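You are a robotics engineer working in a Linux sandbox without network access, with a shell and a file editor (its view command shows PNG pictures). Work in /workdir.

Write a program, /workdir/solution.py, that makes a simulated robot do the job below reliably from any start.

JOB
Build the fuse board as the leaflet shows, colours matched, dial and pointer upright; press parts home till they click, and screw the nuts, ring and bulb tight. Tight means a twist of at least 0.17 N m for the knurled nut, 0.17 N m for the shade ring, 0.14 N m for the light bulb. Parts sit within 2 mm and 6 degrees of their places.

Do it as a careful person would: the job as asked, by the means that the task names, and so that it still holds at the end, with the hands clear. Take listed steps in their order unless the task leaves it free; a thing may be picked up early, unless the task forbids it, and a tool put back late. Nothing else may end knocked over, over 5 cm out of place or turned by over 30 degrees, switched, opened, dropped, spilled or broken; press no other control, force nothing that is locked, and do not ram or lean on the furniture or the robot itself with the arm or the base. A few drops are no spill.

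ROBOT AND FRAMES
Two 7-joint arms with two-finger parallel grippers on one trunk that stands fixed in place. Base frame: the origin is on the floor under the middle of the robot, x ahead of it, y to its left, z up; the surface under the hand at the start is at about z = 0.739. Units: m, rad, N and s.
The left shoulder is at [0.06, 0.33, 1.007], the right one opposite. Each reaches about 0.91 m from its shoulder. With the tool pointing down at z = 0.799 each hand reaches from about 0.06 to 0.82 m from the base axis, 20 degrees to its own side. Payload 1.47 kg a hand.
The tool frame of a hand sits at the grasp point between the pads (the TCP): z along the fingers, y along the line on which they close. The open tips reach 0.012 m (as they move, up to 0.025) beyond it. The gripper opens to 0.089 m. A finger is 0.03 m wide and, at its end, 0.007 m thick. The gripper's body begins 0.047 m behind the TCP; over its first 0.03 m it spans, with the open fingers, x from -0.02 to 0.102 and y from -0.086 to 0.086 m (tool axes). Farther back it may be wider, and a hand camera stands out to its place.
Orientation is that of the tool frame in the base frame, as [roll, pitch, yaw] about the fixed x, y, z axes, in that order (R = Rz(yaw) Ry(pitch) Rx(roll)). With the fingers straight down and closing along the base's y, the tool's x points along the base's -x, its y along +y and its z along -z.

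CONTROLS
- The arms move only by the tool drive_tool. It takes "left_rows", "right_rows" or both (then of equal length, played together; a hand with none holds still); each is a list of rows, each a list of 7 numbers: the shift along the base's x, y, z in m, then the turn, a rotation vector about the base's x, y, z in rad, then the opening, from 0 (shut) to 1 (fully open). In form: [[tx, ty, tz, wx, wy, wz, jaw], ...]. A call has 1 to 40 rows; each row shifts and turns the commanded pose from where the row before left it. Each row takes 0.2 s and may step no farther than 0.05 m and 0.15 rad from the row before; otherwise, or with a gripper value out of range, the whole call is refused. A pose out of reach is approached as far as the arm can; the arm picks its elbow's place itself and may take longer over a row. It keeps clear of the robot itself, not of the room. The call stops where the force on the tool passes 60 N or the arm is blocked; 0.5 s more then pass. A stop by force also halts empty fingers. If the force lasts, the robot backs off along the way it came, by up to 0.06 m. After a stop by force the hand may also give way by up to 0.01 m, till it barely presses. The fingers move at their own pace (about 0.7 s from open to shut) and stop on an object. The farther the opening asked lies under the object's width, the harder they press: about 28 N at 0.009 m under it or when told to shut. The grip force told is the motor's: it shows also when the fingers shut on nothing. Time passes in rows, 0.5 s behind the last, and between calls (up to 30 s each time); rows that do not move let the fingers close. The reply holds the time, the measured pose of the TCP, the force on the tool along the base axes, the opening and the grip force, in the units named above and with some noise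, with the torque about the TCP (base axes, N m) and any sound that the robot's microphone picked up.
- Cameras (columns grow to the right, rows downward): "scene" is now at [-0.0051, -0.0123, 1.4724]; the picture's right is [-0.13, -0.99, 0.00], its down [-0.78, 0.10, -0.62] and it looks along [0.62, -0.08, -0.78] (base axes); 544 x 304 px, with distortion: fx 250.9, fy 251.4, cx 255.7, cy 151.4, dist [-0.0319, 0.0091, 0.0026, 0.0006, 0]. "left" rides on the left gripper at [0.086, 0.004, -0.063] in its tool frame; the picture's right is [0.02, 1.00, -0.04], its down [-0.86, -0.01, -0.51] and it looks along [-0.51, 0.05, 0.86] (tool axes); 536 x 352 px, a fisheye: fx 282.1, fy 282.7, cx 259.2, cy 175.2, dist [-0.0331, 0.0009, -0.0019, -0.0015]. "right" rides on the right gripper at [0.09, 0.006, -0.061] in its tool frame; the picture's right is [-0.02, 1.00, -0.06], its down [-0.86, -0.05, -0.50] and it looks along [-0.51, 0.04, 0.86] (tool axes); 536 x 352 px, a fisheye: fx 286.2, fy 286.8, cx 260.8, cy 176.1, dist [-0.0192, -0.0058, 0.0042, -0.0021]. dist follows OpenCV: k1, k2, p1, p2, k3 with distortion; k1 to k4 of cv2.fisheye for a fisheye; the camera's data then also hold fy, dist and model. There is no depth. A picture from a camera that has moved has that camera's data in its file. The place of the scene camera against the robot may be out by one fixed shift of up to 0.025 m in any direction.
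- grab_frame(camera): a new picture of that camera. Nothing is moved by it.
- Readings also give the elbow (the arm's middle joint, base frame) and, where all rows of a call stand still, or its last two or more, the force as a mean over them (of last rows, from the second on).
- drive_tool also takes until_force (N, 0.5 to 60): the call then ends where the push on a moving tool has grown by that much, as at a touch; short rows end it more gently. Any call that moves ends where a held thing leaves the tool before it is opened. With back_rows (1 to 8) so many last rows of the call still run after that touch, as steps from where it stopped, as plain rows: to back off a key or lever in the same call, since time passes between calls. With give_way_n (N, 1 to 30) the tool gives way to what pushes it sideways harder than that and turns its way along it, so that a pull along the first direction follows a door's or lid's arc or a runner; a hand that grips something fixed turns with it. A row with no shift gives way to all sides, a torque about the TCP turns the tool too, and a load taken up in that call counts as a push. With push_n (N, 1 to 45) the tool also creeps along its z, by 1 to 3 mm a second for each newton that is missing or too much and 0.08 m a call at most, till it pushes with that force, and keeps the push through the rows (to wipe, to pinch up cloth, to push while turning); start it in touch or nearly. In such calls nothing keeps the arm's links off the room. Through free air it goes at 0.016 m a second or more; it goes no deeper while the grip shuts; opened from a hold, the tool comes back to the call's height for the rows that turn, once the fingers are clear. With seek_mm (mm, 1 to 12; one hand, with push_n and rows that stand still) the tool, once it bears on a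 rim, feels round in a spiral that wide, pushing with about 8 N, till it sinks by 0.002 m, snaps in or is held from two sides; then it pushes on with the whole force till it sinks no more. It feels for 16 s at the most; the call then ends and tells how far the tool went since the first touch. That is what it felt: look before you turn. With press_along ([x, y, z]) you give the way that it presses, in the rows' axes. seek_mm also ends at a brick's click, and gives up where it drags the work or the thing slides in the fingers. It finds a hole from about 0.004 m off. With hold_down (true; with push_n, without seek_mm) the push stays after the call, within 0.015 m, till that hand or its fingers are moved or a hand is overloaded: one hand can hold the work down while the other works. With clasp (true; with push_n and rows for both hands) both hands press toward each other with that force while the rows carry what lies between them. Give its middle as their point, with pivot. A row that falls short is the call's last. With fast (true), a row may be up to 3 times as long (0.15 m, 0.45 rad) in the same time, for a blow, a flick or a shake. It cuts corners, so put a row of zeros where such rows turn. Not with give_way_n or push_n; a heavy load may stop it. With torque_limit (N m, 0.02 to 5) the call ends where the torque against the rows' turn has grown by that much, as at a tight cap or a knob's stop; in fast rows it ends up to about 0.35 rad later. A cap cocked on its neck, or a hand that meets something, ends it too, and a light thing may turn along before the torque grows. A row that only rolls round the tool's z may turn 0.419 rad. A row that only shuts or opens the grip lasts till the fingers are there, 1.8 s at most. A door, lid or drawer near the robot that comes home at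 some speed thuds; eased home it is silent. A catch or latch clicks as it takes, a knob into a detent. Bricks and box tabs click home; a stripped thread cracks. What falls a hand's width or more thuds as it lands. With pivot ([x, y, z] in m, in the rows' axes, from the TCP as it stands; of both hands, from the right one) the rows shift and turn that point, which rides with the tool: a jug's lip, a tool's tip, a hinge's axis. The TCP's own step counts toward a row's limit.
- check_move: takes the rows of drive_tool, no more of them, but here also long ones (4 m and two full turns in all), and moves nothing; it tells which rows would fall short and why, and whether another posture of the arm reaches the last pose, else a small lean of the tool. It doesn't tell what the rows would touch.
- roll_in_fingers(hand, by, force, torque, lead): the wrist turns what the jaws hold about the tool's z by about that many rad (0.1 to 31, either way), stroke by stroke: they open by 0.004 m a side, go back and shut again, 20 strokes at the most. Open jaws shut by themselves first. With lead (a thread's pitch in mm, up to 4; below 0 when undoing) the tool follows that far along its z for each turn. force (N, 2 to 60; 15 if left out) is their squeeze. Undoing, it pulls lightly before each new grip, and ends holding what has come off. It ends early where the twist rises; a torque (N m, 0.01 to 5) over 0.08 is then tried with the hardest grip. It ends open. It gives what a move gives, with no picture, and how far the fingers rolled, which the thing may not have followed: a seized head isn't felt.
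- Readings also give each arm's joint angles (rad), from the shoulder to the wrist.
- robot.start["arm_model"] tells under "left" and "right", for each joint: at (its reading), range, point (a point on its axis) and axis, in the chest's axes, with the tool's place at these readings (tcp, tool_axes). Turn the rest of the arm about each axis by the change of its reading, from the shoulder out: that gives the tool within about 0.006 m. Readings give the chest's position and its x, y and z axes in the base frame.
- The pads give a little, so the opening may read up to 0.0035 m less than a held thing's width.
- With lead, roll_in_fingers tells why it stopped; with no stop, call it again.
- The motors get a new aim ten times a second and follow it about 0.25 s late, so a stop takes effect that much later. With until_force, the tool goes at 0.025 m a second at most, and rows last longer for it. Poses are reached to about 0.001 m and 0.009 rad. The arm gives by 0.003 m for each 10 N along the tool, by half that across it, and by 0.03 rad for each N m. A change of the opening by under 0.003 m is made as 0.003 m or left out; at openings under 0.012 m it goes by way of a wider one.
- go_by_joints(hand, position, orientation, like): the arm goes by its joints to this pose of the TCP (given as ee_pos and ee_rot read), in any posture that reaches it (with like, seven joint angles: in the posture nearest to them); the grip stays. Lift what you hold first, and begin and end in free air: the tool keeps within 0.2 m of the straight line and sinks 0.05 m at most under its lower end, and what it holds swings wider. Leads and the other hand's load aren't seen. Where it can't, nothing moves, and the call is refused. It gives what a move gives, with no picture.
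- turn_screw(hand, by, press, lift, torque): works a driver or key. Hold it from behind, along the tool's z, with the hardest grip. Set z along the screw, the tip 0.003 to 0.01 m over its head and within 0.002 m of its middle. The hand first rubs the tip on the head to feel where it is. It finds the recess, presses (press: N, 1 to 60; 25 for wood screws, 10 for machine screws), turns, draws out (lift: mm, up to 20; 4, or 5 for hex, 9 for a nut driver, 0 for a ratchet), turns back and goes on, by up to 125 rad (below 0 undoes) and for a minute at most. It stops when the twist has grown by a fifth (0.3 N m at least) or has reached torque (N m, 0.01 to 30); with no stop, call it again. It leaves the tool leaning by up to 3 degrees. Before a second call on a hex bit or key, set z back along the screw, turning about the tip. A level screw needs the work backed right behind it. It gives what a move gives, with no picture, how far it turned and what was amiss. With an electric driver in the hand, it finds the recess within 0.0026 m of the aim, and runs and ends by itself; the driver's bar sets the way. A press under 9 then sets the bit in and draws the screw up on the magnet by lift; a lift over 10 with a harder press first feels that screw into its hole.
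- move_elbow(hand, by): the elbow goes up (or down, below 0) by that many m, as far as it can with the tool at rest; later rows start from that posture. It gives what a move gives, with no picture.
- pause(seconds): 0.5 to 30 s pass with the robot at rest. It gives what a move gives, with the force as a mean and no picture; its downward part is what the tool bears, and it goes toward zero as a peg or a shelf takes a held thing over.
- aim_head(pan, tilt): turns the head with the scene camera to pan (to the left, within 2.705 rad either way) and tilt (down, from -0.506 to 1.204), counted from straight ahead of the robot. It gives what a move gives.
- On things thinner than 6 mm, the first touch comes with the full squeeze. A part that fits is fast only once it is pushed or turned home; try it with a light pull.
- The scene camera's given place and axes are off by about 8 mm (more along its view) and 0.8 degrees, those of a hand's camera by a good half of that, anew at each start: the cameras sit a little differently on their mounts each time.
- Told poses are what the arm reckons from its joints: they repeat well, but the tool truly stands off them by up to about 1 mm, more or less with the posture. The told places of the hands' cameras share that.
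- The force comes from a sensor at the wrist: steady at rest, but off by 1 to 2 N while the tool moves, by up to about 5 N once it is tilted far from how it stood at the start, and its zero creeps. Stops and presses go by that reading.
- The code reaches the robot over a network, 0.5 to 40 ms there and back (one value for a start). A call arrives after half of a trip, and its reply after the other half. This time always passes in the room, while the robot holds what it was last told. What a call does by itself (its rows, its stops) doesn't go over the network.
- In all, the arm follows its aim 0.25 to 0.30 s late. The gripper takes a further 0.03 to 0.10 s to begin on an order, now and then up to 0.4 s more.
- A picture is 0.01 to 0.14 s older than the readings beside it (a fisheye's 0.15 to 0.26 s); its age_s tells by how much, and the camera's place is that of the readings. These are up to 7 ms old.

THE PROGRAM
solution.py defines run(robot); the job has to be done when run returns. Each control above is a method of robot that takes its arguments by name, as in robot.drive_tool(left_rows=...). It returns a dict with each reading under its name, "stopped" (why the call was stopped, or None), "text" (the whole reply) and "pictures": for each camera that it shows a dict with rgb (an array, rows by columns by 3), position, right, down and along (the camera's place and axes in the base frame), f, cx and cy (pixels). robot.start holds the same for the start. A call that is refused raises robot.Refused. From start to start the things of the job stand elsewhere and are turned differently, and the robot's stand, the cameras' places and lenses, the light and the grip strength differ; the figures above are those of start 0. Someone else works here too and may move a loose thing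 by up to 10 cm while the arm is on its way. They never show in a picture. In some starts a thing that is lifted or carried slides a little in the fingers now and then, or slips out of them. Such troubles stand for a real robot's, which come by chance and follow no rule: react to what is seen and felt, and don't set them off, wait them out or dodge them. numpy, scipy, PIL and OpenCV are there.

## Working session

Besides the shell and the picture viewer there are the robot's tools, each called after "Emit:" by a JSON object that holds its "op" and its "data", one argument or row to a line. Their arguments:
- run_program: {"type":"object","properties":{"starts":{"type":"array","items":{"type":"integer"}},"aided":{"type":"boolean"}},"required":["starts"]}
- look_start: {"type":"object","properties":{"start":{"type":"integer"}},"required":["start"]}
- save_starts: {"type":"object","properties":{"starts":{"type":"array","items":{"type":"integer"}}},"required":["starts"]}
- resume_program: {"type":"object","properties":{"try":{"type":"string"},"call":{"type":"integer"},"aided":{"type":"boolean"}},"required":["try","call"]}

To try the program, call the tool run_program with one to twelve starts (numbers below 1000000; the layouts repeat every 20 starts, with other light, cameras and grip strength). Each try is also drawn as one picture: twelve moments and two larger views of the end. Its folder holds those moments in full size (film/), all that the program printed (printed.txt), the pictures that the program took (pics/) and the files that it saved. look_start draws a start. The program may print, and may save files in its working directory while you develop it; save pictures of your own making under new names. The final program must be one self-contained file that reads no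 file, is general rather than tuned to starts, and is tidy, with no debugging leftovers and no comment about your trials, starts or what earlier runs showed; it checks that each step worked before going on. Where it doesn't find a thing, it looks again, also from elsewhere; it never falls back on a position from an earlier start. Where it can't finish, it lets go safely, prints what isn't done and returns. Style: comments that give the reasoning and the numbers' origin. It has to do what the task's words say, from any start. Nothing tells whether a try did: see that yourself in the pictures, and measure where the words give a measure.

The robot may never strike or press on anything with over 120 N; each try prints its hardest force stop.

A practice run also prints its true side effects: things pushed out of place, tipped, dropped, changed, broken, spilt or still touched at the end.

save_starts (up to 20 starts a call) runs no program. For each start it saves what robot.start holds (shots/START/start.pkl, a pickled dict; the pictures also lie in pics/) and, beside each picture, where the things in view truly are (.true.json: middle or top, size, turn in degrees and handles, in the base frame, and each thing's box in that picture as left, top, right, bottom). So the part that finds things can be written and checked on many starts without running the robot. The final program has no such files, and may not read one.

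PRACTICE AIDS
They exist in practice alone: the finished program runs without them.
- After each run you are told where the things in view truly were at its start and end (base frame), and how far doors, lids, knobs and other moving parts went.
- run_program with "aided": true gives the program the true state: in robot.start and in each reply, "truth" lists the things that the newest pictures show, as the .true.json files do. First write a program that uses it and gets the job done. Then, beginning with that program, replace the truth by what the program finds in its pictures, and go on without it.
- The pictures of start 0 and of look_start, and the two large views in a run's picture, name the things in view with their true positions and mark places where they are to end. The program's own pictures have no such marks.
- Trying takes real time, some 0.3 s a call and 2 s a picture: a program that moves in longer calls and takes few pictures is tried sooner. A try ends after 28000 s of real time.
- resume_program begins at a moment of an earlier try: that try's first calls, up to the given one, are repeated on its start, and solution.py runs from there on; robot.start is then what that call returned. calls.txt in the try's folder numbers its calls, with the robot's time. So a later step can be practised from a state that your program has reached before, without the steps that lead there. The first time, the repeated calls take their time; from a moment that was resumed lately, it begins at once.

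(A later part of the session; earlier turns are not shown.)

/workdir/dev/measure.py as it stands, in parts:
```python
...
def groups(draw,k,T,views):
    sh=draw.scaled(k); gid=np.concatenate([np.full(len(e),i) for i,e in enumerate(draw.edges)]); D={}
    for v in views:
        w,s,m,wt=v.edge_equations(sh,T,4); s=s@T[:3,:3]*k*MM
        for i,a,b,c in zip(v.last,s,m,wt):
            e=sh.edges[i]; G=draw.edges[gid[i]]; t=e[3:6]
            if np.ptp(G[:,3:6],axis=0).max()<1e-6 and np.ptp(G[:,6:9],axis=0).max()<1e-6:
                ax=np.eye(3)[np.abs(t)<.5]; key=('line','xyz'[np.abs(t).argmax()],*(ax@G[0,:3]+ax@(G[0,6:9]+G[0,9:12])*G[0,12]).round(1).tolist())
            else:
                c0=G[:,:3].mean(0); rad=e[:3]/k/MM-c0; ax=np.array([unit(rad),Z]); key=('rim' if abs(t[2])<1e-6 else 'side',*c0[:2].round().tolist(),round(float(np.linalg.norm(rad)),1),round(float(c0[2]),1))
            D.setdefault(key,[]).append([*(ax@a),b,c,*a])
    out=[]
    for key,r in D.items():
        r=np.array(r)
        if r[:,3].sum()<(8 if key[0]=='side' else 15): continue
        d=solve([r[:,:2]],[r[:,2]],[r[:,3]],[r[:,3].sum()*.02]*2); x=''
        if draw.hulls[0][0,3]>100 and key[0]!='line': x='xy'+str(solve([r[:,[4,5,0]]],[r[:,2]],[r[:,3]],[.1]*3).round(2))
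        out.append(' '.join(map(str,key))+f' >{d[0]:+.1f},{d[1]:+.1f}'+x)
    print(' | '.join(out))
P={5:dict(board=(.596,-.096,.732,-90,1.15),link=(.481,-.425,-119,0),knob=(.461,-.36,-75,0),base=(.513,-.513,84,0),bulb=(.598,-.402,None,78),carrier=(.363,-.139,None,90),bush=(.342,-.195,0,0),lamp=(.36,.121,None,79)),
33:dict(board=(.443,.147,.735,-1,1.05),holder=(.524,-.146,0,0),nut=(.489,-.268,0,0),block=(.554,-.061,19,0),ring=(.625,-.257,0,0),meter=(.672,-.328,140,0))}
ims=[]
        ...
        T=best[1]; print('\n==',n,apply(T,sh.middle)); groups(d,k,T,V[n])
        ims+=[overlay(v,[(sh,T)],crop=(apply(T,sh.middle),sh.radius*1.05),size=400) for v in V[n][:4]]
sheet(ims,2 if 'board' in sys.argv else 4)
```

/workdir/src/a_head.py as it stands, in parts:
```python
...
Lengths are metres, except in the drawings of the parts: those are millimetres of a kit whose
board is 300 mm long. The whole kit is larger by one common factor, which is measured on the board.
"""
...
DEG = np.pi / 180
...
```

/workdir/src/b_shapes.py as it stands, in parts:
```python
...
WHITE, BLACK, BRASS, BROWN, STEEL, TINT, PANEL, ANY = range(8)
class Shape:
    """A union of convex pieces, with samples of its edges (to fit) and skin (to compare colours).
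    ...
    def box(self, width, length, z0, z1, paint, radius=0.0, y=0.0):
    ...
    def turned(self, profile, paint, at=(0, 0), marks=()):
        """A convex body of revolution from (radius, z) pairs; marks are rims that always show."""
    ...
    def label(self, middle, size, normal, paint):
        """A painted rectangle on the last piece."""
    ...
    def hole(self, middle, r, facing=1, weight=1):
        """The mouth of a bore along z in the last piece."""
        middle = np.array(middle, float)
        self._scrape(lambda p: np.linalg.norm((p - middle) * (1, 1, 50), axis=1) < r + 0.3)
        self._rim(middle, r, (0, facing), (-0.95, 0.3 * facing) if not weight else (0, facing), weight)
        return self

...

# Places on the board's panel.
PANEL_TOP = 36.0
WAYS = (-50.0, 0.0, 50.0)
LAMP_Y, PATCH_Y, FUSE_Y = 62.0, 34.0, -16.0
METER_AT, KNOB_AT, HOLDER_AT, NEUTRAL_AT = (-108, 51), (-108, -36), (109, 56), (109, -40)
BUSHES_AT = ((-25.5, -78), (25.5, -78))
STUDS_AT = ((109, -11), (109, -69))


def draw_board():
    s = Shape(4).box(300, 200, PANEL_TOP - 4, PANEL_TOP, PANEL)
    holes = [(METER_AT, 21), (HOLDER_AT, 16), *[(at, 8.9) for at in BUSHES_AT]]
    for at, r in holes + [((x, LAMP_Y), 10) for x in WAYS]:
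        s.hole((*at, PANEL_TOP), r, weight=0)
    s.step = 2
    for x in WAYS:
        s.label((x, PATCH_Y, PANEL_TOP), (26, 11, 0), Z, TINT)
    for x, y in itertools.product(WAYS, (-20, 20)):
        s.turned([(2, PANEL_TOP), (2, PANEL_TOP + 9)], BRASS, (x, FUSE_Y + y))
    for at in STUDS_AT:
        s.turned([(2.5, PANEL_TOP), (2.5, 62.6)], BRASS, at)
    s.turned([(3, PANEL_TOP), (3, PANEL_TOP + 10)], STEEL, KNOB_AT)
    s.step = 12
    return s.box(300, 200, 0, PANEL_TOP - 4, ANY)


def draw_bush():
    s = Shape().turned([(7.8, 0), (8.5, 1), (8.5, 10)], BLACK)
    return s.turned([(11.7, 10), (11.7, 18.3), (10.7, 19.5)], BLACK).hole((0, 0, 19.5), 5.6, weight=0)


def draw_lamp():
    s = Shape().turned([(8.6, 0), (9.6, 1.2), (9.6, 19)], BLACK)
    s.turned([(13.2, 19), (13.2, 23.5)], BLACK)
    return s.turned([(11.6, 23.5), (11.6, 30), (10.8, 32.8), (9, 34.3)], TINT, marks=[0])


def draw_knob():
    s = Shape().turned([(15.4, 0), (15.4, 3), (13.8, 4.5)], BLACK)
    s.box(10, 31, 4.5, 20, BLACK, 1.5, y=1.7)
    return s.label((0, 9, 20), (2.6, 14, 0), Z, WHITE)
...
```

View /workdir/v/a.png

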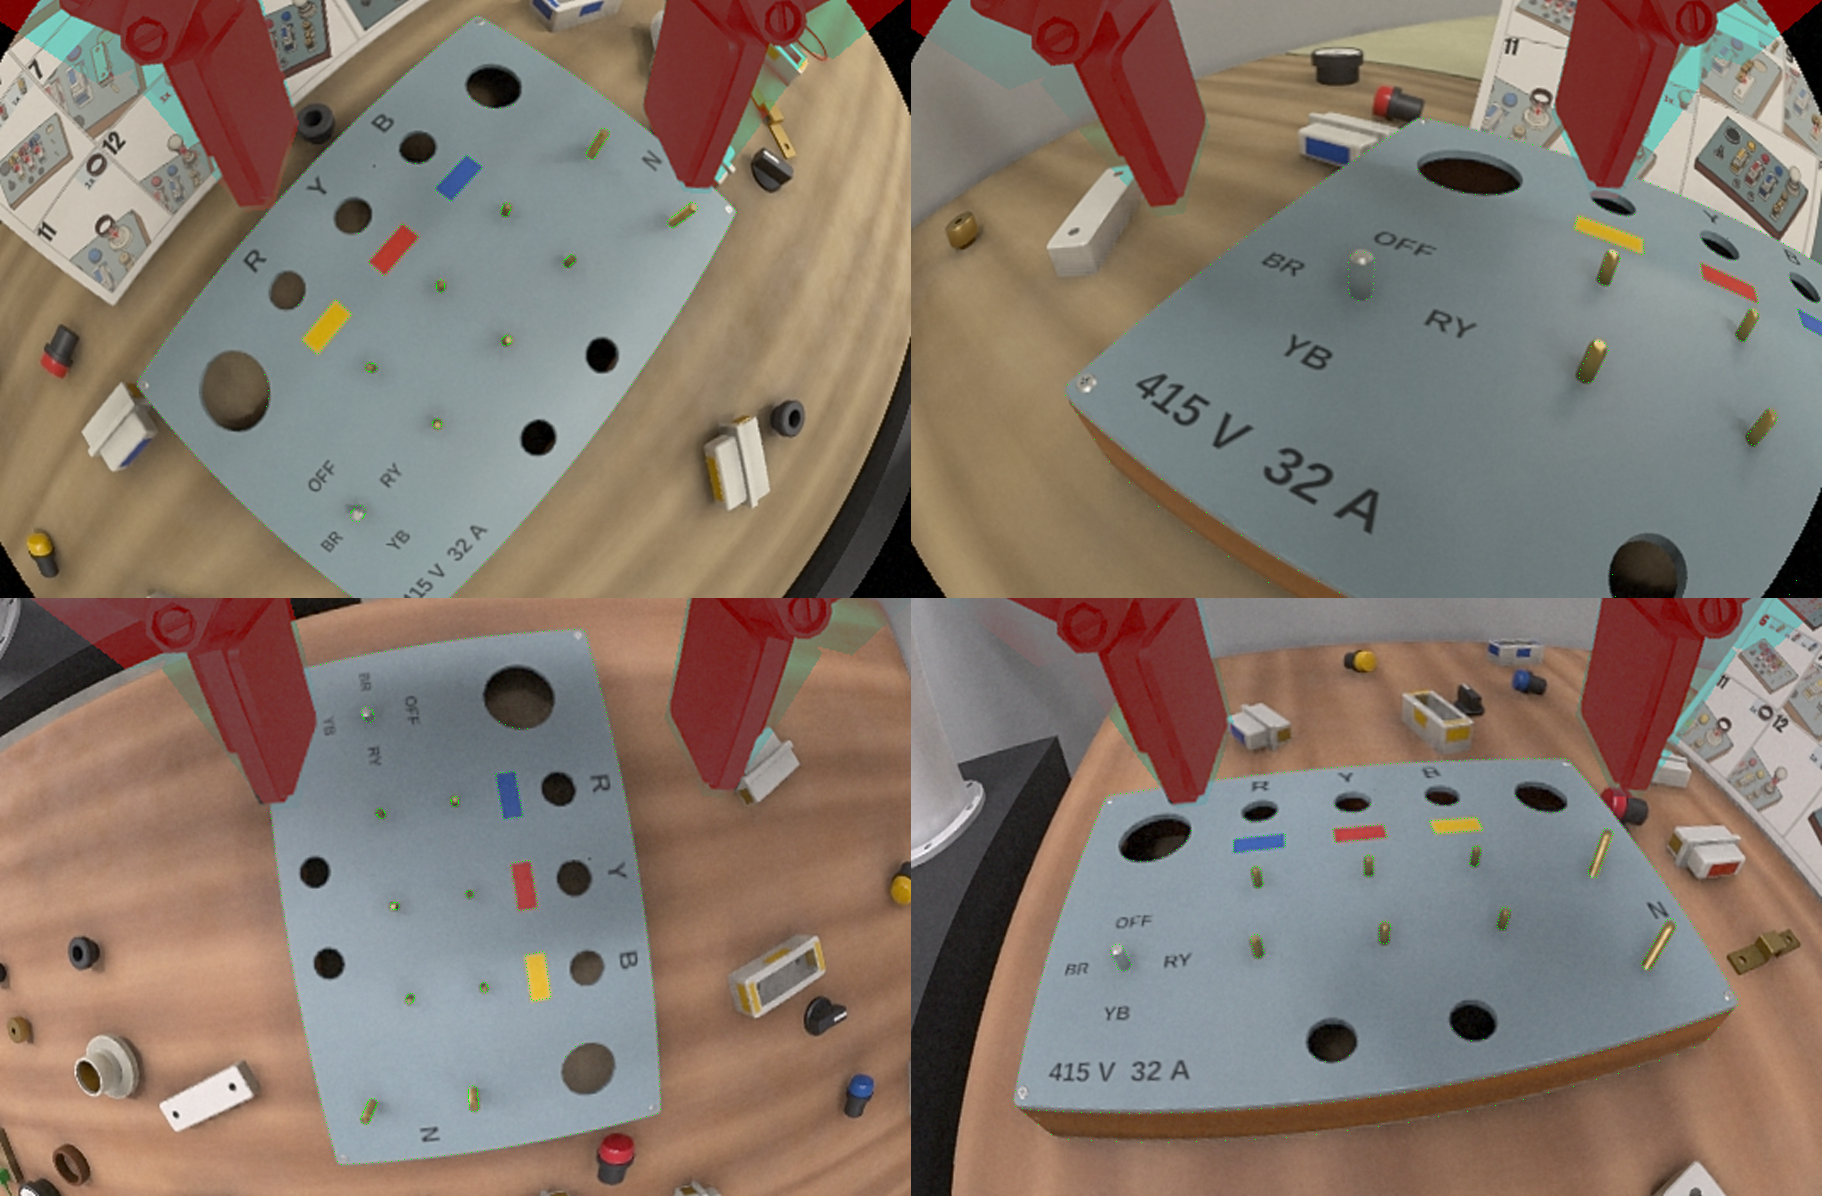

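```bash
cd /workdir && python3 - <<'E'
import re
s=open('src/b_shapes.py').read()
s=s[:s.index("# Places on the board's panel.")]+'''# Places on the board's panel.
BOARD_SIZE, PANEL_TOP = (330, 220), 40
WAYS = (-55, 0, 55)
LAMP_Y, PATCH_Y, FUSE_Y = 68, 37, -18
METER_AT, KNOB_AT, HOLDER_AT, NEUTRAL_AT = (-118, 55), (-118, -40), (120, 62), (120, -44)
BUSHES_AT = ((-28, -86), (28, -86))
STUDS_AT = ((120, -12), (120, -76))


def draw_board():
    def peg(at, r, top, paint):
        s.turned([(r, PANEL_TOP), (r, top - 1.5), (r - 1, top)], paint, at)

    s = Shape(4).box(*BOARD_SIZE, PANEL_TOP - 4.5, PANEL_TOP, PANEL)
    holes = [(METER_AT, 23), (HOLDER_AT, 17.5), *[(at, 9.7) for at in BUSHES_AT]]
    for at, r in holes + [((x, LAMP_Y), 10.9) for x in WAYS]:
        s.hole((*at, PANEL_TOP), r, weight=0)
    s.step = 2.5
    for x in WAYS:
        s.label((x, PATCH_Y, PANEL_TOP), (28, 12, 0), Z, TINT)
    for x, y in itertools.product(WAYS, (-22, 22)):
        peg((x, FUSE_Y + y), 2.4, 50, BRASS)
    for at in STUDS_AT:
        peg(at, 2.85, 69, BRASS)
    peg(KNOB_AT, 3, 51.5, STEEL)
    s.step = 12
    return s.box(*BOARD_SIZE, 0, PANEL_TOP - 4.5, ANY)


def draw_bush():
    s = Shape().turned([(8.4, 0), (9.4, 1), (9.4, 11)], BLACK)
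    return s.turned([(13, 11), (13, 20), (11.8, 21.4)], BLACK).hole((0, 0, 21.4), 6.2, weight=0)


def draw_lamp():
    s = Shape().turned([(9.5, 0), (10.5, 1.3), (10.5, 21)], BLACK)
    s.turned([(14.5, 21), (14.5, 25.5)], BLACK)
    return s.turned([(12.7, 25.5), (12.7, 33), (11.9, 36), (10, 37.7)], TINT, marks=[0])


def draw_knob():
    s = Shape().turned([(17, 0), (17, 3.3), (15.2, 5)], BLACK)
    s.box(11, 34, 5, 22, BLACK, 1.6, y=2)
    return s.label((0, 10, 22), (3, 15.5, 0), Z, WHITE)


def draw_meter():
    s = Shape().turned([(21.5, 0), (22.5, 1.3), (22.5, 20)], BLACK)
    s.turned([(27, 20), (27, 32), (25.5, 33.6)], BLACK).hole((0, 0, 33.6), 23.7)
    s.turned([(23.7, 33.5), (23.7, 33.6)], WHITE)
    return s.label((0, -13, 33.6), (22, 9, 0), Z, ANY)


def draw_base():
    s = Shape().box(32, 78, 0, 28, WHITE, 2)
    s.label((0, 0, 28), (19, 58, 0), Z, ANY)
    for side in (-1, 1):
        s.label((0, 34 * side, 28), (23, 5, 0), Z, TINT)
        s.label((0, 39 * side, 17), (23, 0, 13), side * Y, TINT)
        s.label((16 * side, 0, 17), (0, 25, 13), side * X, TINT)
    return s


def draw_carrier():
    s = Shape().box(18, 57, 0, 16.5, WHITE, 0.8)
    for side in (-1, 1):
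        s.label((0, 28.5 * side, 8), (11, 0, 13), side * Y, BRASS)
    s.box(26, 63, 16.5, 22, WHITE, 1.2).box(18, 50, 22, 39, WHITE, 2.8)
    return s.label((0, 0, 39), (11, 35, 0), Z, TINT)


def draw_block():
    s = Shape().box(26, 88, 0, 18, WHITE, 1)
    for y in (-32, 32):
        s.hole((0, y, 18), 3.3).hole((0, y, 0), 3.3, -1)
    return s


def draw_link():
    s = Shape()
    for side in (-1, 1):
        s.box(16, 32, 0, 2, BRASS, y=26 * side)
        s.hole((0, 32 * side, 2), 3.3).hole((0, 32 * side, 0), 3.3, -1)
        s.box(16, 2, 0, 10, BRASS, y=9 * side)
    return s.box(16, 20, 10, 12, BRASS)


def draw_nut():
    s = Shape(2).turned([(7.7, 0), (7.7, 4.4)], BRASS).hole((0, 0, 0), 3.1, -1)
    return s.turned([(12.5, 4.4), (12.5, 17.6)], BRASS).hole((0, 0, 17.6), 3.1)


def draw_holder():
    s = Shape().turned([(17, 0), (17, 10)], WHITE).turned([(27, 10), (27, 16.5), (26, 17.6)], WHITE)
    return s.turned([(16, 17.6), (16, 47)], WHITE).hole((0, 0, 47), 13.5)


def draw_ring():
    s = Shape(2).turned([(21.5, 0), (21.5, 15.5)], BROWN)
    return s.hole((0, 0, 15.5), 16.8).hole((0, 0, 0), 16.8, -1)


def draw_bulb():
    globe = [(22.5 * np.cos(a), 52 + 22.5 * np.sin(a)) for a in np.arange(-22, 90, 15) * DEG]
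    s = Shape().turned([(10.5, 0), (12.7, 2), (12.7, 19)], STEEL)
    return s.turned([(13, 19), (14.3, 25)], WHITE).turned([(14.3, 25), *globe], WHITE)
'''
open('src/b_shapes.py','w').write(s)
s=open('src/a_head.py').read().replace('300 mm long. The whole kit is larger by','330 mm long. A kit differs from it by');open('src/a_head.py','w').write(s)
s=open('dev/measure.py').read().replace('-90,1.15','-90,1.045').replace('-1,1.05)','-1,.955)').replace("if r[:,3].sum()<(8 if key[0]=='side' else 15): continue","if r[:,3].sum()<(8 if key[0]=='side' else 15) or (draw.hulls[0][0,3]>100 and (key[0]=='side' or key[0]=='rim' and key[3]<5)): continue");open('dev/measure.py','w').write(s)
E
python3 dev/measure.py board; python3 dev/measure.py bush lamp knob carrier bulb | sed 's/ -\?0.0 -\?0.0//g'
```

```text
5 [ 0.5965 -0.0958  0.732 ] [  0.       0.     -89.8084] 1.0409877720850393 [ 2.5532 -1.1438  6.8542] [ 0.1425 -0.0694 -0.3456]
line x -110.0 40.0 >+0.1,-0.3 | line x 110.0 40.0 >-0.2,+0.1 | line y -165.0 40.0 >+0.3,+0.2 | line y 165.0 40.0 >+0.1,-0.5 | rim -118.0 55.0 23.0 40.0 >-0.2,+0.3xy[-0.2   0.08 -0.25] | rim 120.0 62.0 17.5 40.0 >+0.3,+0.3xy[ 0.12 -0.04  0.15] | rim -28.0 -86.0 9.7 40.0 >+0.3,+0.3xy[-0.3  -0.18  0.3 ] | rim -55.0 68.0 10.9 40.0 >+0.1,+0.3xy[-0.27  0.11  0.07] | rim -0.0 68.0 10.9 40.0 >+0.1,+0.3xy[-0.01  0.01 -0.11] | rim 55.0 68.0 10.9 40.0 >+0.1,+0.2xy[ 0.02  0.06 -0.07] | line y -41.0 40.0 >-0.0,+0.2 | line y -69.0 40.0 >-0.1,+0.4 | line x 43.0 40.0 >-0.0,+0.3 | line x 31.0 40.0 >+0.1,+0.1 | line y 14.0 40.0 >-0.0,+0.1 | line y -14.0 40.0 >+0.1,+0.2 | line y 69.0 40.0 >+0.1,+0.2 | line y 41.0 40.0 >+0.0,+0.3 | rim 28.0 -86.0 9.7 40.0 >+0.0,-0.1xy[ 0.08 -0.28  0.06] | line y 165.0 35.5 >+0.2,-0.0 | line x -110.0 35.5 >-0.2,-0.2 | line x -110.0 0.0 >+0.0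,+0.5 | line y 165.0 0.0 >-0.3,+0.0
[ 0.01  0.09 -0.2 ][ 0.03 -0.23 -0.24][ 0.26 -0.1  -0.17][ 0.12  0.13 -0.48][-0.02  0.09 -0.18][ 0.14  0.21 -0.57][-0.23 -0.28  0.32][0.04 0.24 0.07][-0.04  0.01  0.3 ]33 [0.4424 0.1474 0.7359] [ 0.      0.     -1.1731] 0.9571559827019043 [ 2.2837 -1.8811  1.2189] [ 0.1137  0.1501 -0.129 ]
line x -110.0 40.0 >-0.0,-0.1 | line x 110.0 40.0 >-0.1,-0.1 | line y -165.0 40.0 >-0.2,-0.5 | line y 165.0 40.0 >+0.1,-0.1 | rim 120.0 62.0 17.5 40.0 >+0.0,+0.2xy[0.12 0.14 0.04] | rim -28.0 -86.0 9.7 40.0 >+0.1,+0.0xy[-0.08 -0.26  0.02] | rim 28.0 -86.0 9.7 40.0 >+0.1,+0.2xy[ 0.04 -0.26 -0.05] | line y -41.0 40.0 >-0.1,+0.1 | line y -69.0 40.0 >-0.1,-0.0 | line x 43.0 40.0 >+0.1,+0.0 | line x 31.0 40.0 >+0.1,-0.1 | line y 14.0 40.0 >-0.1,+0.2 | line y -14.0 40.0 >+0.1,-0.0 | line y 69.0 40.0 >+0.2,+0.3 | line y 41.0 40.0 >-0.0,+0.2 | rim -118.0 55.0 23.0 40.0 >-0.2,+0.0xy[-0.26  0.44  0.08] | rim -55.0 68.0 10.9 40.0 >-0.1,+0.0xy[-0.2   0.13 -0.08] | rim -0.0 68.0 10.9 40.0 >-0.2,-0.0xy[ 0.05  0.1  -0.13] | rim 55.0 68.0 10.9 40.0 >-0.0,+0.2xy[ 0.26  0.15 -0.03] | line y -165.0 35.5 >-0.5,+0.0 | line x -110.0 35.5 >+0.1,+0.1 | line x -110.0 0.0 >+1.1,+0.4
[ 0.1  -0.11 -0.22][0.25 0.07 0.15][-0.26 -0.05  0.32][-0.02  0.4  -0.3 ][-0.06 -0.01 -0.08]5 [ 0.5965 -0.0958  0.732 ] [  0.       0.     -89.8084] 1.0409877720850393 [ 2.5532 -1.1438  6.8542] [ 0.1425 -0.0694 -0.3456]

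== knob [ 0.4597 -0.3607  0.7434]
rim 17.0 0.0 >+0.0,+0.2 | rim 17.0 3.3 >-0.0,+0.3 | side 17.0 0.8 >-0.1,-0.0 | side 17.0 2.5 >-0.1,-0.0 | line x -15.0 5.0 >-0.6,+0.3 | line x 19.0 22.0 >-0.2,+0.3 | line y -5.5 5.0 >+0.4,-0.9 | line y 5.5 22.0 >+0.2,-0.2 | line z -5.5 19.0 >-0.3,+0.0 | line z 5.5 -15.0 >-0.5,-1.5 | line y 1.5 22.0 >+0.0,+0.1 | line y -1.5 22.0 >+0.1,+0.1 | line x 17.8 22.0 >+0.0,+0.4 | line x 2.2 22.0 >-0.1,+0.2 | line y 5.5 5.0 >+0.7,+1.1 | line y -5.5 22.0 >+0.6,+0.9 | line z -5.5 -15.0 >-0.1,-0.4 | line z 5.5 19.0 >+0.5,-1.0 | line x -15.0 22.0 >-0.4,+0.0

== bulb [ 0.5993 -0.4031  0.7525]
rim 13.0 19.0 >+0.1,+0.4 | rim 14.3 25.0 >+0.1,-0.0 | rim 22.3 49.3 >+0.1,+0.5 | rim 22.3 55.1 >+0.1,-0.9 | rim 13.5 70.0 >+0.8,-0.7 | side 15.5 28.5 >+0.0,+0.0 | side 17.2 33.1 >+0.3,-0.1 | side 18.8 37.8 >+0.1,-0.0 | side 19.6 40.1 >-0.0,-0.0 | side 20.5 42.4 >+0.0,-0.0 | side 21.1 44.5 >-0.1,+0.0 | side 21.6 46.4 >+0.1,-0.0 | side 22.1 48.3 >-0.0,+0.0 | side 22.3 50.2 >-0.0,-0.0 | side 22.3 52.2 >+0.1,+0.0

== carrier [ 0.3633 -0.1395  0.7455]
line x -28.5 -0.0 >-1.3,+1.6 | line y 9.0 -0.0 >-1.6,-1.1 | line y -9.0 16.5 >-1.3,-2.0 | line z -9.0 -28.5 >-0.5,-0.8 | line z 9.0 28.5 >-0.4,+0.1 | line z -5.5 28.5 >+1.0,-0.6 | line x 28.5 14.5 >-0.3,-0.0 | line x 31.5 22.0 >+0.3,-1.1 | line y -13.0 22.0 >-0.6,-1.2 | line x 25.0 39.0 >-0.3,+0.3 | line y -9.0 39.0 >-0.5,-0.3 | line z -9.0 -25.0 >-0.0,+0.1 | line x 28.5 -0.0 >+2.1,+0.9 | line z -9.0 28.5 >-0.4,+0.6 | line z 9.0 -28.5 >-0.5,-0.2 | line z -5.5 -28.5 >+0.7,+0.5 | line x -28.5 1.5 >-0.1,+0.2 | line z -9.0 25.0 >-0.3,-0.3 | line z 9.0 -25.0 >-0.5,-0.1 | line y -9.0 -0.0 >-0.2,+0.2 | line y -13.0 16.5 >-0.4,-0.6 | line y -9.0 22.0 >-2.2,+0.5 | line z 9.0 25.0 >-0.0,-0.0 | line y 9.0 39.0 >+0.0,+0.3 | line y 5.5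 39.0 >+1.0,+0.3 | line y -5.5 39.0 >+0.3,-0.1

== bush [ 0.3421 -0.1948  0.7431]
rim 9.4 1.0 >+0.1,+0.3 | side 9.4 2.2 >+0.0,-0.0 | rim 13.0 11.0 >+0.3,+0.6 | rim 13.0 20.0 >+0.3,-0.0 | rim 11.8 21.4 >+0.1,+0.1 | side 13.0 12.1 >+0.3,-0.0 | side 13.0 14.4 >+0.4,-0.0 | side 13.0 16.6 >+0.3,-0.0 | side 13.0 18.9 >+0.3,-0.0 | side 12.4 20.7 >+0.2,+0.2 | rim 6.2 21.4 >+0.1,-0.2

== lamp [0.3609 0.1207 0.7463]
rim 9.5 0.0 >-0.2,+0.3 | rim 10.5 1.3 >+0.0,+0.2 | side 10.0 0.6 >-0.2,+0.2 | side 10.5 2.5 >+0.1,+0.0 | side 10.5 5.0 >+0.0,+0.0 | side 10.5 7.5 >+0.1,+0.0 | side 10.5 9.9 >+0.0,+0.0 | side 10.5 12.4 >+0.0,+0.0 | side 10.5 14.8 >+0.2,+0.0 | side 10.5 17.3 >+0.2,+0.0 | side 10.5 19.8 >+0.2,+0.0 | rim 14.5 21.0 >-0.0,-0.2 | rim 14.5 25.5 >-0.1,+0.0 | side 14.5 22.1 >-0.2,+0.0 | side 14.5 24.4 >-0.1,+0.0 | rim 12.7 25.5 >+0.3,+0.3 | rim 10.0 37.7 >-1.3,-0.1 | side 12.7 26.8 >+0.3,-0.0 | side 12.7 29.2 >+0.3,-0.0 | side 12.7 31.8 >+0.1,+0.0 | side 12.5 33.8 >+0.0,+0.0 | side 12.1 35.2 >-0.0,+0.0 | side 11.4 36.4 >-0.1,-0.1 | side 10.5 37.3 >-0.2,-0.2 | rim 10.5 21.0 >+0.2,-0.2 | rim 11.9 36.0 >-0.1,+0.2
33 [0.4424 0.1474 0.7359] [ 0.      0.     -1.1731] 0.9571559827019043 [ 2.2837 -1.8811  1.2189] [ 0.1137  0.1501 -0.129 ]
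```

View /workdir/v/a.png

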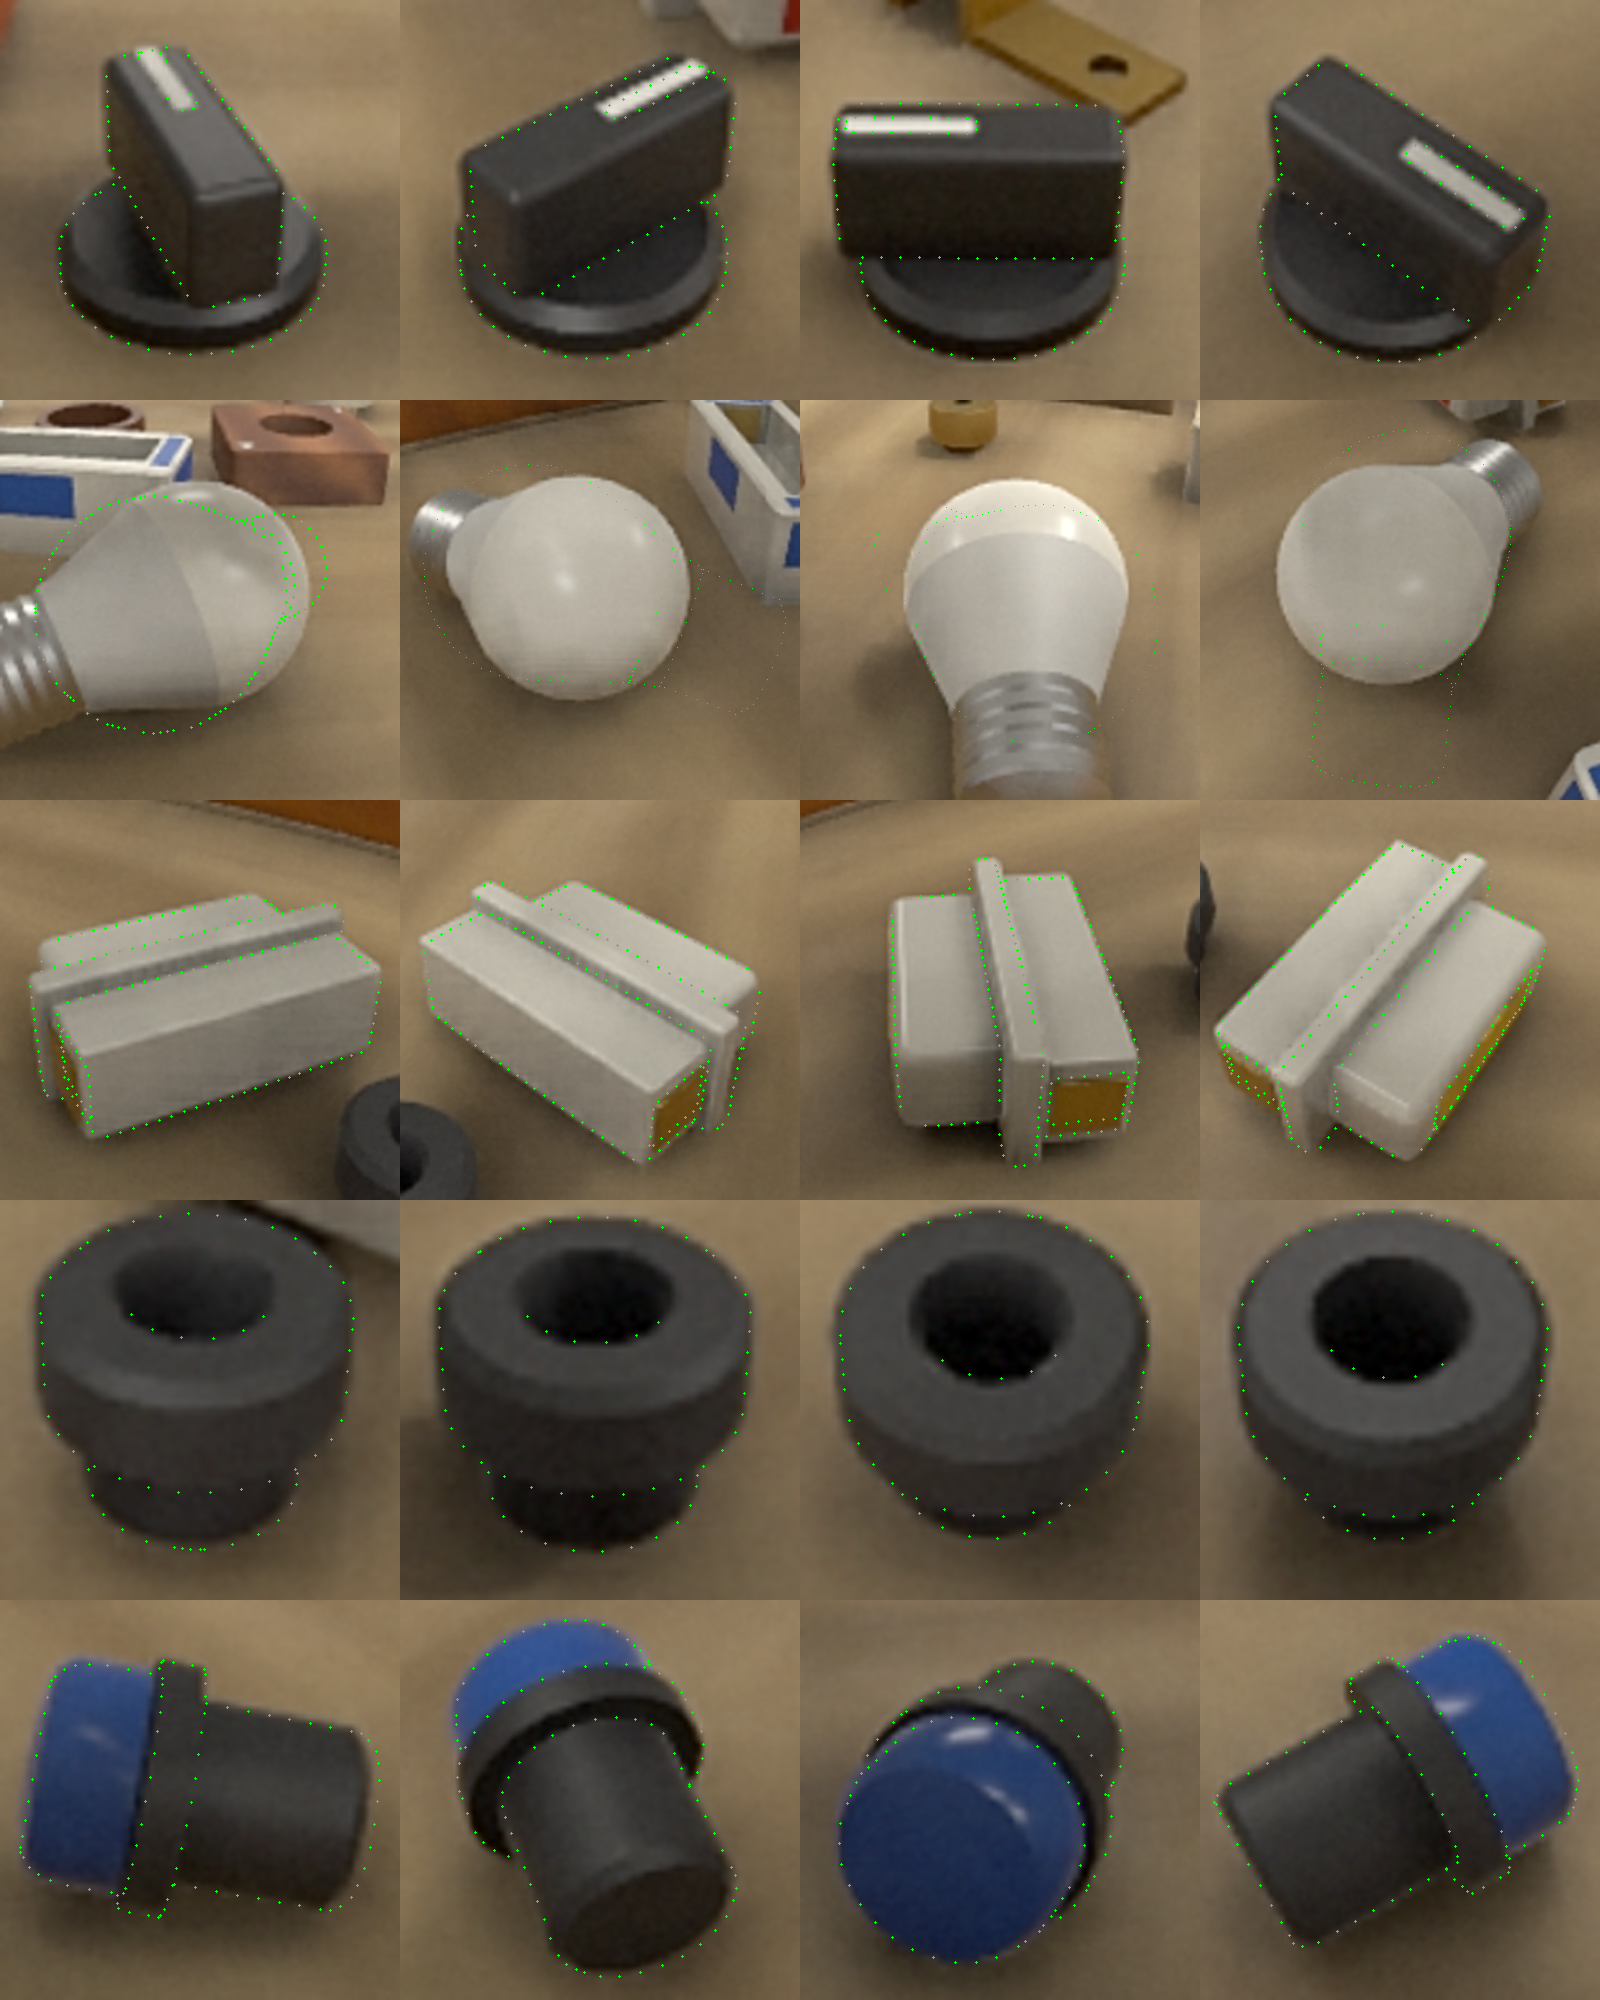

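```bash
cd /workdir && cat > dev/ed.py <<'E'
def sub(f,*pairs):
    f='/workdir/'+f; s=open(f).read()
    for a,b in zip(pairs[::2],pairs[1::2]):
        assert s.count(a)==1,(s.count(a),a)
        s=s.replace(a,b)
    open(f,'w').write(s)
def between(f,a,b,new):
    f='/workdir/'+f; s=open(f).read(); assert s.count(a)==1,(s.count(a),a); i=s.index(a); j=s.index(b,i+1) if b else len(s)
    open(f,'w').write(s[:i]+new+s[j:])
E
cd dev; python3 - <<'E'
from ed import *
sub('src/b_shapes.py','[(13, 11), (13, 20), (11.8, 21.4)]','[(13.3, 11.5), (13.3, 20), (12, 21.4)]',
'[(12.7, 25.5), (12.7, 33), (11.9, 36), (10, 37.7)]','[(13, 25.5), (12.9, 32.5), (11.9, 35.8), (9.6, 37.6)]',
'(11, 0, 13), side * Y, BRASS','(11, 0, 12.5), side * Y, BRASS','s.box(26, 63, 16.5, 22, WHITE, 1.2).box(18, 50, 22, 39, WHITE, 2.8)','s.box(26, 63, 16, 21, WHITE, 1).box(18.4, 50, 21, 39, WHITE, 2.6)','box(18, 57, 0, 16.5, WHITE, 0.8)','box(18, 57, 0, 16, WHITE, 0.6)','(11, 35, 0), Z, TINT','(10, 35, 0), Z, TINT')
sub('dev/measure.py','bulb=(.598,-.402,None,78)','bulb=(.596,-.395,-68,78)','size=400','size=330','V[n][:4]','V[n][:3]+V[n][4:]',"else 4)","else 6)","V[n][:3]+V[n][4:]","V[n][::2]")
E
cd ..; python3 dev/measure.py link base bulb holder nut block ring meter | sed 's/ -\?0.0 -\?0.0//g'
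```

```text
5 [ 0.5965 -0.0958  0.732 ] [  0.       0.     -89.8084] 1.0409877720850393 [ 2.5532 -1.1438  6.8542] [ 0.1425 -0.0694 -0.3456]

== link [ 0.4816 -0.4245  0.7382]
line x -42.0 0.0 >+0.9,-1.0 | line y 8.0 0.0 >-0.0,+0.6 | line y -8.0 2.0 >+0.4,+1.8 | line z 8.0 -10.0 >-0.3,+0.1 | rim -0.0 -32.0 3.3 2.0 >-0.1,+0.7 | line z -8.0 -10.0 >-0.1,+0.4 | line x 42.0 2.0 >-0.3,+1.1 | rim -0.0 32.0 3.3 2.0 >-0.0,+0.8 | line z 8.0 10.0 >-0.3,+0.0 | line x -10.0 10.0 >-0.0,+1.1 | line x 10.0 12.0 >-0.1,-0.2 | line y 8.0 10.0 >+0.2,+1.4 | line y -8.0 12.0 >+0.5,+0.5 | line x -42.0 2.0 >-0.2,+0.2 | line x 10.0 10.0 >-0.5,+0.4 | line x -10.0 12.0 >-0.0,-0.7 | line y -8.0 0.0 >+1.2,-1.7 | line y 8.0 2.0 >+0.7,-0.1 | line y -8.0 10.0 >+0.1,+0.7 | line y 8.0 12.0 >+0.1,-1.0 | line x 10.0 2.0 >+0.7,+1.8 | line x 42.0 0.0 >+0.1,+0.5

== base [ 0.5129 -0.5127  0.7465]
line x -39.0 28.0 >-0.1,+0.3 | line x 39.0 0.0 >+0.6,-0.0 | line y 16.0 0.0 >-0.1,-0.5 | line y -16.0 28.0 >-0.2,-0.1 | line z -16.0 39.0 >-0.7,-2.0 | line z 16.0 -39.0 >+0.3,+0.3 | line y 9.5 28.0 >+0.4,-0.0 | line y -9.5 28.0 >-0.2,-0.0 | line x 29.0 28.0 >+1.2,-0.1 | line x -29.0 28.0 >-0.8,+0.4 | line y 11.5 28.0 >+0.5,+0.0 | line y -11.5 28.0 >-0.3,+0.0 | line x -31.5 28.0 >+0.2,-0.2 | line x -36.5 28.0 >-0.8,+0.4 | line x 36.5 28.0 >+0.5,-0.1 | line x 31.5 28.0 >-0.2,+0.1 | line z -11.5 39.0 >+0.0,-0.1 | line x 39.0 10.5 >+0.4,+1.9 | line z 16.0 12.5 >+0.1,-1.1 | line z 16.0 -12.5 >-0.1,-0.0 | line y 16.0 23.5 >+0.1,+1.3 | line y 16.0 10.5 >-0.1,+0.9 | line y -16.0 0.0 >-0.8,+0.3 | line y 16.0 28.0 >-0.8,+1.1 | line z -16.0 -39.0 >+0.9,-0.1 | line z 16.0 39.0 >-0.6,-0.0 | line z -16.0 12.5 >-0.1,+0.0 | line y -16.0 10.5 >-0.5,+2.0 | line x 39.0 28.0 >-0.7,+0.8 | line x -39.0 0.0 >+0.1,-1.5 | line z 11.5 -39.0 >+0.4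,+0.0 | line x -39.0 10.5 >+0.1,+1.1

== bulb [ 0.5918 -0.3902  0.7525]
rim 10.5 0.0 >-1.4,-0.5 | rim 12.7 2.0 >+0.4,+0.7 | rim 12.7 19.0 >+0.2,-0.3 | side 12.7 3.2 >+0.2,+0.0 | side 12.7 5.6 >-0.1,-0.0 | side 12.7 8.1 >-0.0,+0.0 | side 12.7 10.5 >+0.0,+0.0 | side 12.7 12.9 >-0.0,+0.0 | side 12.7 15.4 >+0.0,+0.0 | side 12.7 17.8 >+0.1,+0.0 | rim 13.0 19.0 >+0.1,+0.7 | rim 14.3 25.0 >+0.4,-0.2 | side 13.2 20.0 >-0.1,+0.0 | side 13.6 22.0 >-0.1,+0.0 | side 14.1 24.0 >-0.1,+0.0 | rim 22.3 49.3 >+0.2,-0.6 | rim 20.7 60.8 >-0.2,-1.2 | side 14.7 26.2 >-0.0,+0.0 | side 15.5 28.5 >+0.0,-0.0 | side 16.4 30.8 >+0.1,-0.0 | side 17.2 33.1 >+0.1,-0.0 | side 18.0 35.4 >+0.2,-0.1 | side 18.8 37.8 >+0.3,-0.1 | side 19.6 40.1 >+0.4,-0.1 | side 20.5 42.4 >+0.4,-0.1 | side 21.1 44.5 >+0.4,-0.1 | side 21.6 46.4 >+0.5,-0.1 | side 22.1 48.3 >+0.2,-0.0 | side 22.3 50.2 >+0.1,+0.0 | side 22.3 52.2 >+0.1,+0.0 | side 22.3 54.2 >-0.1,+0.0 | side 22.0 56.1 >-0.2,-0.0 | side 21.5 58.0 >-0.3,-0.1 | side 21.0 59.8 >-0.4,-0.1 | side 20.2 61.6 >-0.5,-0.3 | rim 22.3 55.1 >-0.1,-0.8
33 [0.4424 0.1474 0.7359] [ 0.      0.     -1.1731] 0.9571559827019043 [ 2.2837 -1.8811  1.2189] [ 0.1137  0.1501 -0.129 ]

== holder [ 0.5243 -0.1456  0.7584]
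rim 17.0 0.0 >+1.4,+1.1 | rim 27.0 10.0 >+0.1,-0.9 | rim 27.0 16.5 >+0.1,+1.1 | rim 26.0 17.6 >+1.0,-0.1 | side 27.0 11.1 >+0.0,-0.0 | side 27.0 13.2 >+0.0,-0.0 | side 27.0 15.4 >+0.1,-0.0 | rim 16.0 17.6 >+0.4,+1.2 | rim 16.0 47.0 >-0.1,-0.2 | side 16.0 18.8 >+0.3,-0.0 | side 16.0 21.3 >+0.0,-0.0 | side 16.0 23.7 >+0.2,-0.0 | side 16.0 26.2 >-0.0,-0.0 | side 16.0 28.6 >-0.0,-0.0 | side 16.0 31.1 >+0.1,-0.0 | side 16.0 33.5 >+0.1,+0.0 | side 16.0 36.0 >+0.1,-0.0 | side 16.0 38.4 >+0.0,-0.0 | side 16.0 40.9 >+0.1,+0.0 | side 16.0 43.3 >-0.1,-0.0 | side 16.0 45.8 >-0.2,-0.0 | rim 13.5 47.0 >+0.3,+0.2

== nut [ 0.4892 -0.2676  0.7443]
rim 7.7 0.0 >+0.2,-0.2 | rim 12.5 4.4 >-0.4,-0.4 | rim 12.5 17.6 >-0.7,+0.2 | side 12.5 5.3 >-0.4,-0.0 | side 12.5 7.2 >-0.3,-0.0 | side 12.5 9.1 >-0.2,+0.0 | side 12.5 11.0 >-0.1,-0.0 | side 12.5 12.9 >-0.1,-0.0 | side 12.5 14.8 >-0.2,+0.0 | side 12.5 16.7 >-0.1,+0.0 | rim 3.1 17.6 >+0.0,+0.3

== block [ 0.5534 -0.0602  0.7445]
line x -44.0 18.0 >-0.1,-0.2 | line x 44.0 18.0 >-0.2,+0.2 | line y -13.0 0.0 >-0.1,-0.6 | line y 13.0 18.0 >-0.1,-0.0 | line z -13.0 -44.0 >+0.6,+0.1 | line z -13.0 44.0 >+0.4,-0.4 | rim -0.0 -32.0 3.3 18.0 >-0.1,+0.0 | rim -0.0 32.0 3.3 18.0 >-0.1,+0.0 | line x -44.0 0.0 >-0.2,-0.1 | line z 13.0 -44.0 >-0.6,-0.0 | line x 44.0 0.0 >+0.1,-0.4 | line z 13.0 44.0 >-0.5,-0.0 | line y 13.0 0.0 >+0.1,-0.7 | line y -13.0 18.0 >-0.2,-0.6

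== ring [ 0.6247 -0.2557  0.7433]
rim 21.5 0.0 >-0.5,-0.0 | rim 21.5 15.5 >-0.3,+0.1 | side 21.5 1.0 >-0.4,-0.0 | side 21.5 2.9 >-0.3,-0.0 | side 21.5 4.8 >-0.3,-0.0 | side 21.5 6.8 >-0.2,-0.0 | side 21.5 8.7 >-0.1,-0.0 | side 21.5 10.7 >-0.0,-0.0 | side 21.5 12.6 >+0.0,-0.0 | side 21.5 14.5 >+0.0,-0.0 | rim 16.8 15.5 >-0.1,+0.5

== meter [ 0.6722 -0.3275  0.752 ]
rim 21.5 0.0 >-0.3,-0.0 | rim 22.5 1.3 >+0.0,+0.0 | side 22.5 2.5 >-0.1,+0.0 | side 22.5 4.8 >-0.1,-0.0 | side 22.5 7.1 >-0.1,-0.0 | rim 27.0 20.0 >-0.0,-0.0 | rim 27.0 32.0 >+0.0,+0.1 | rim 25.5 33.6 >+0.4,-0.4 | side 27.0 21.2 >-0.1,-0.0 | side 27.0 23.6 >-0.1,-0.0 | side 27.0 26.0 >-0.1,-0.0 | side 27.0 28.4 >-0.0,-0.0 | side 27.0 30.8 >+0.0,+0.0 | side 26.3 32.8 >+0.0,+0.0 | rim 23.7 33.6 >-0.5,-0.3 | rim 23.7 33.5 >-0.3,-0.0 | line y 11.0 33.6 >+0.3,-0.5 | line y -11.0 33.6 >-0.6,-0.5 | line x -8.5 33.6 >+0.2,-0.8 | line x -17.5 33.6 >-0.0,-0.8 | side 26.2 32.8 >+0.1,+0.1
```

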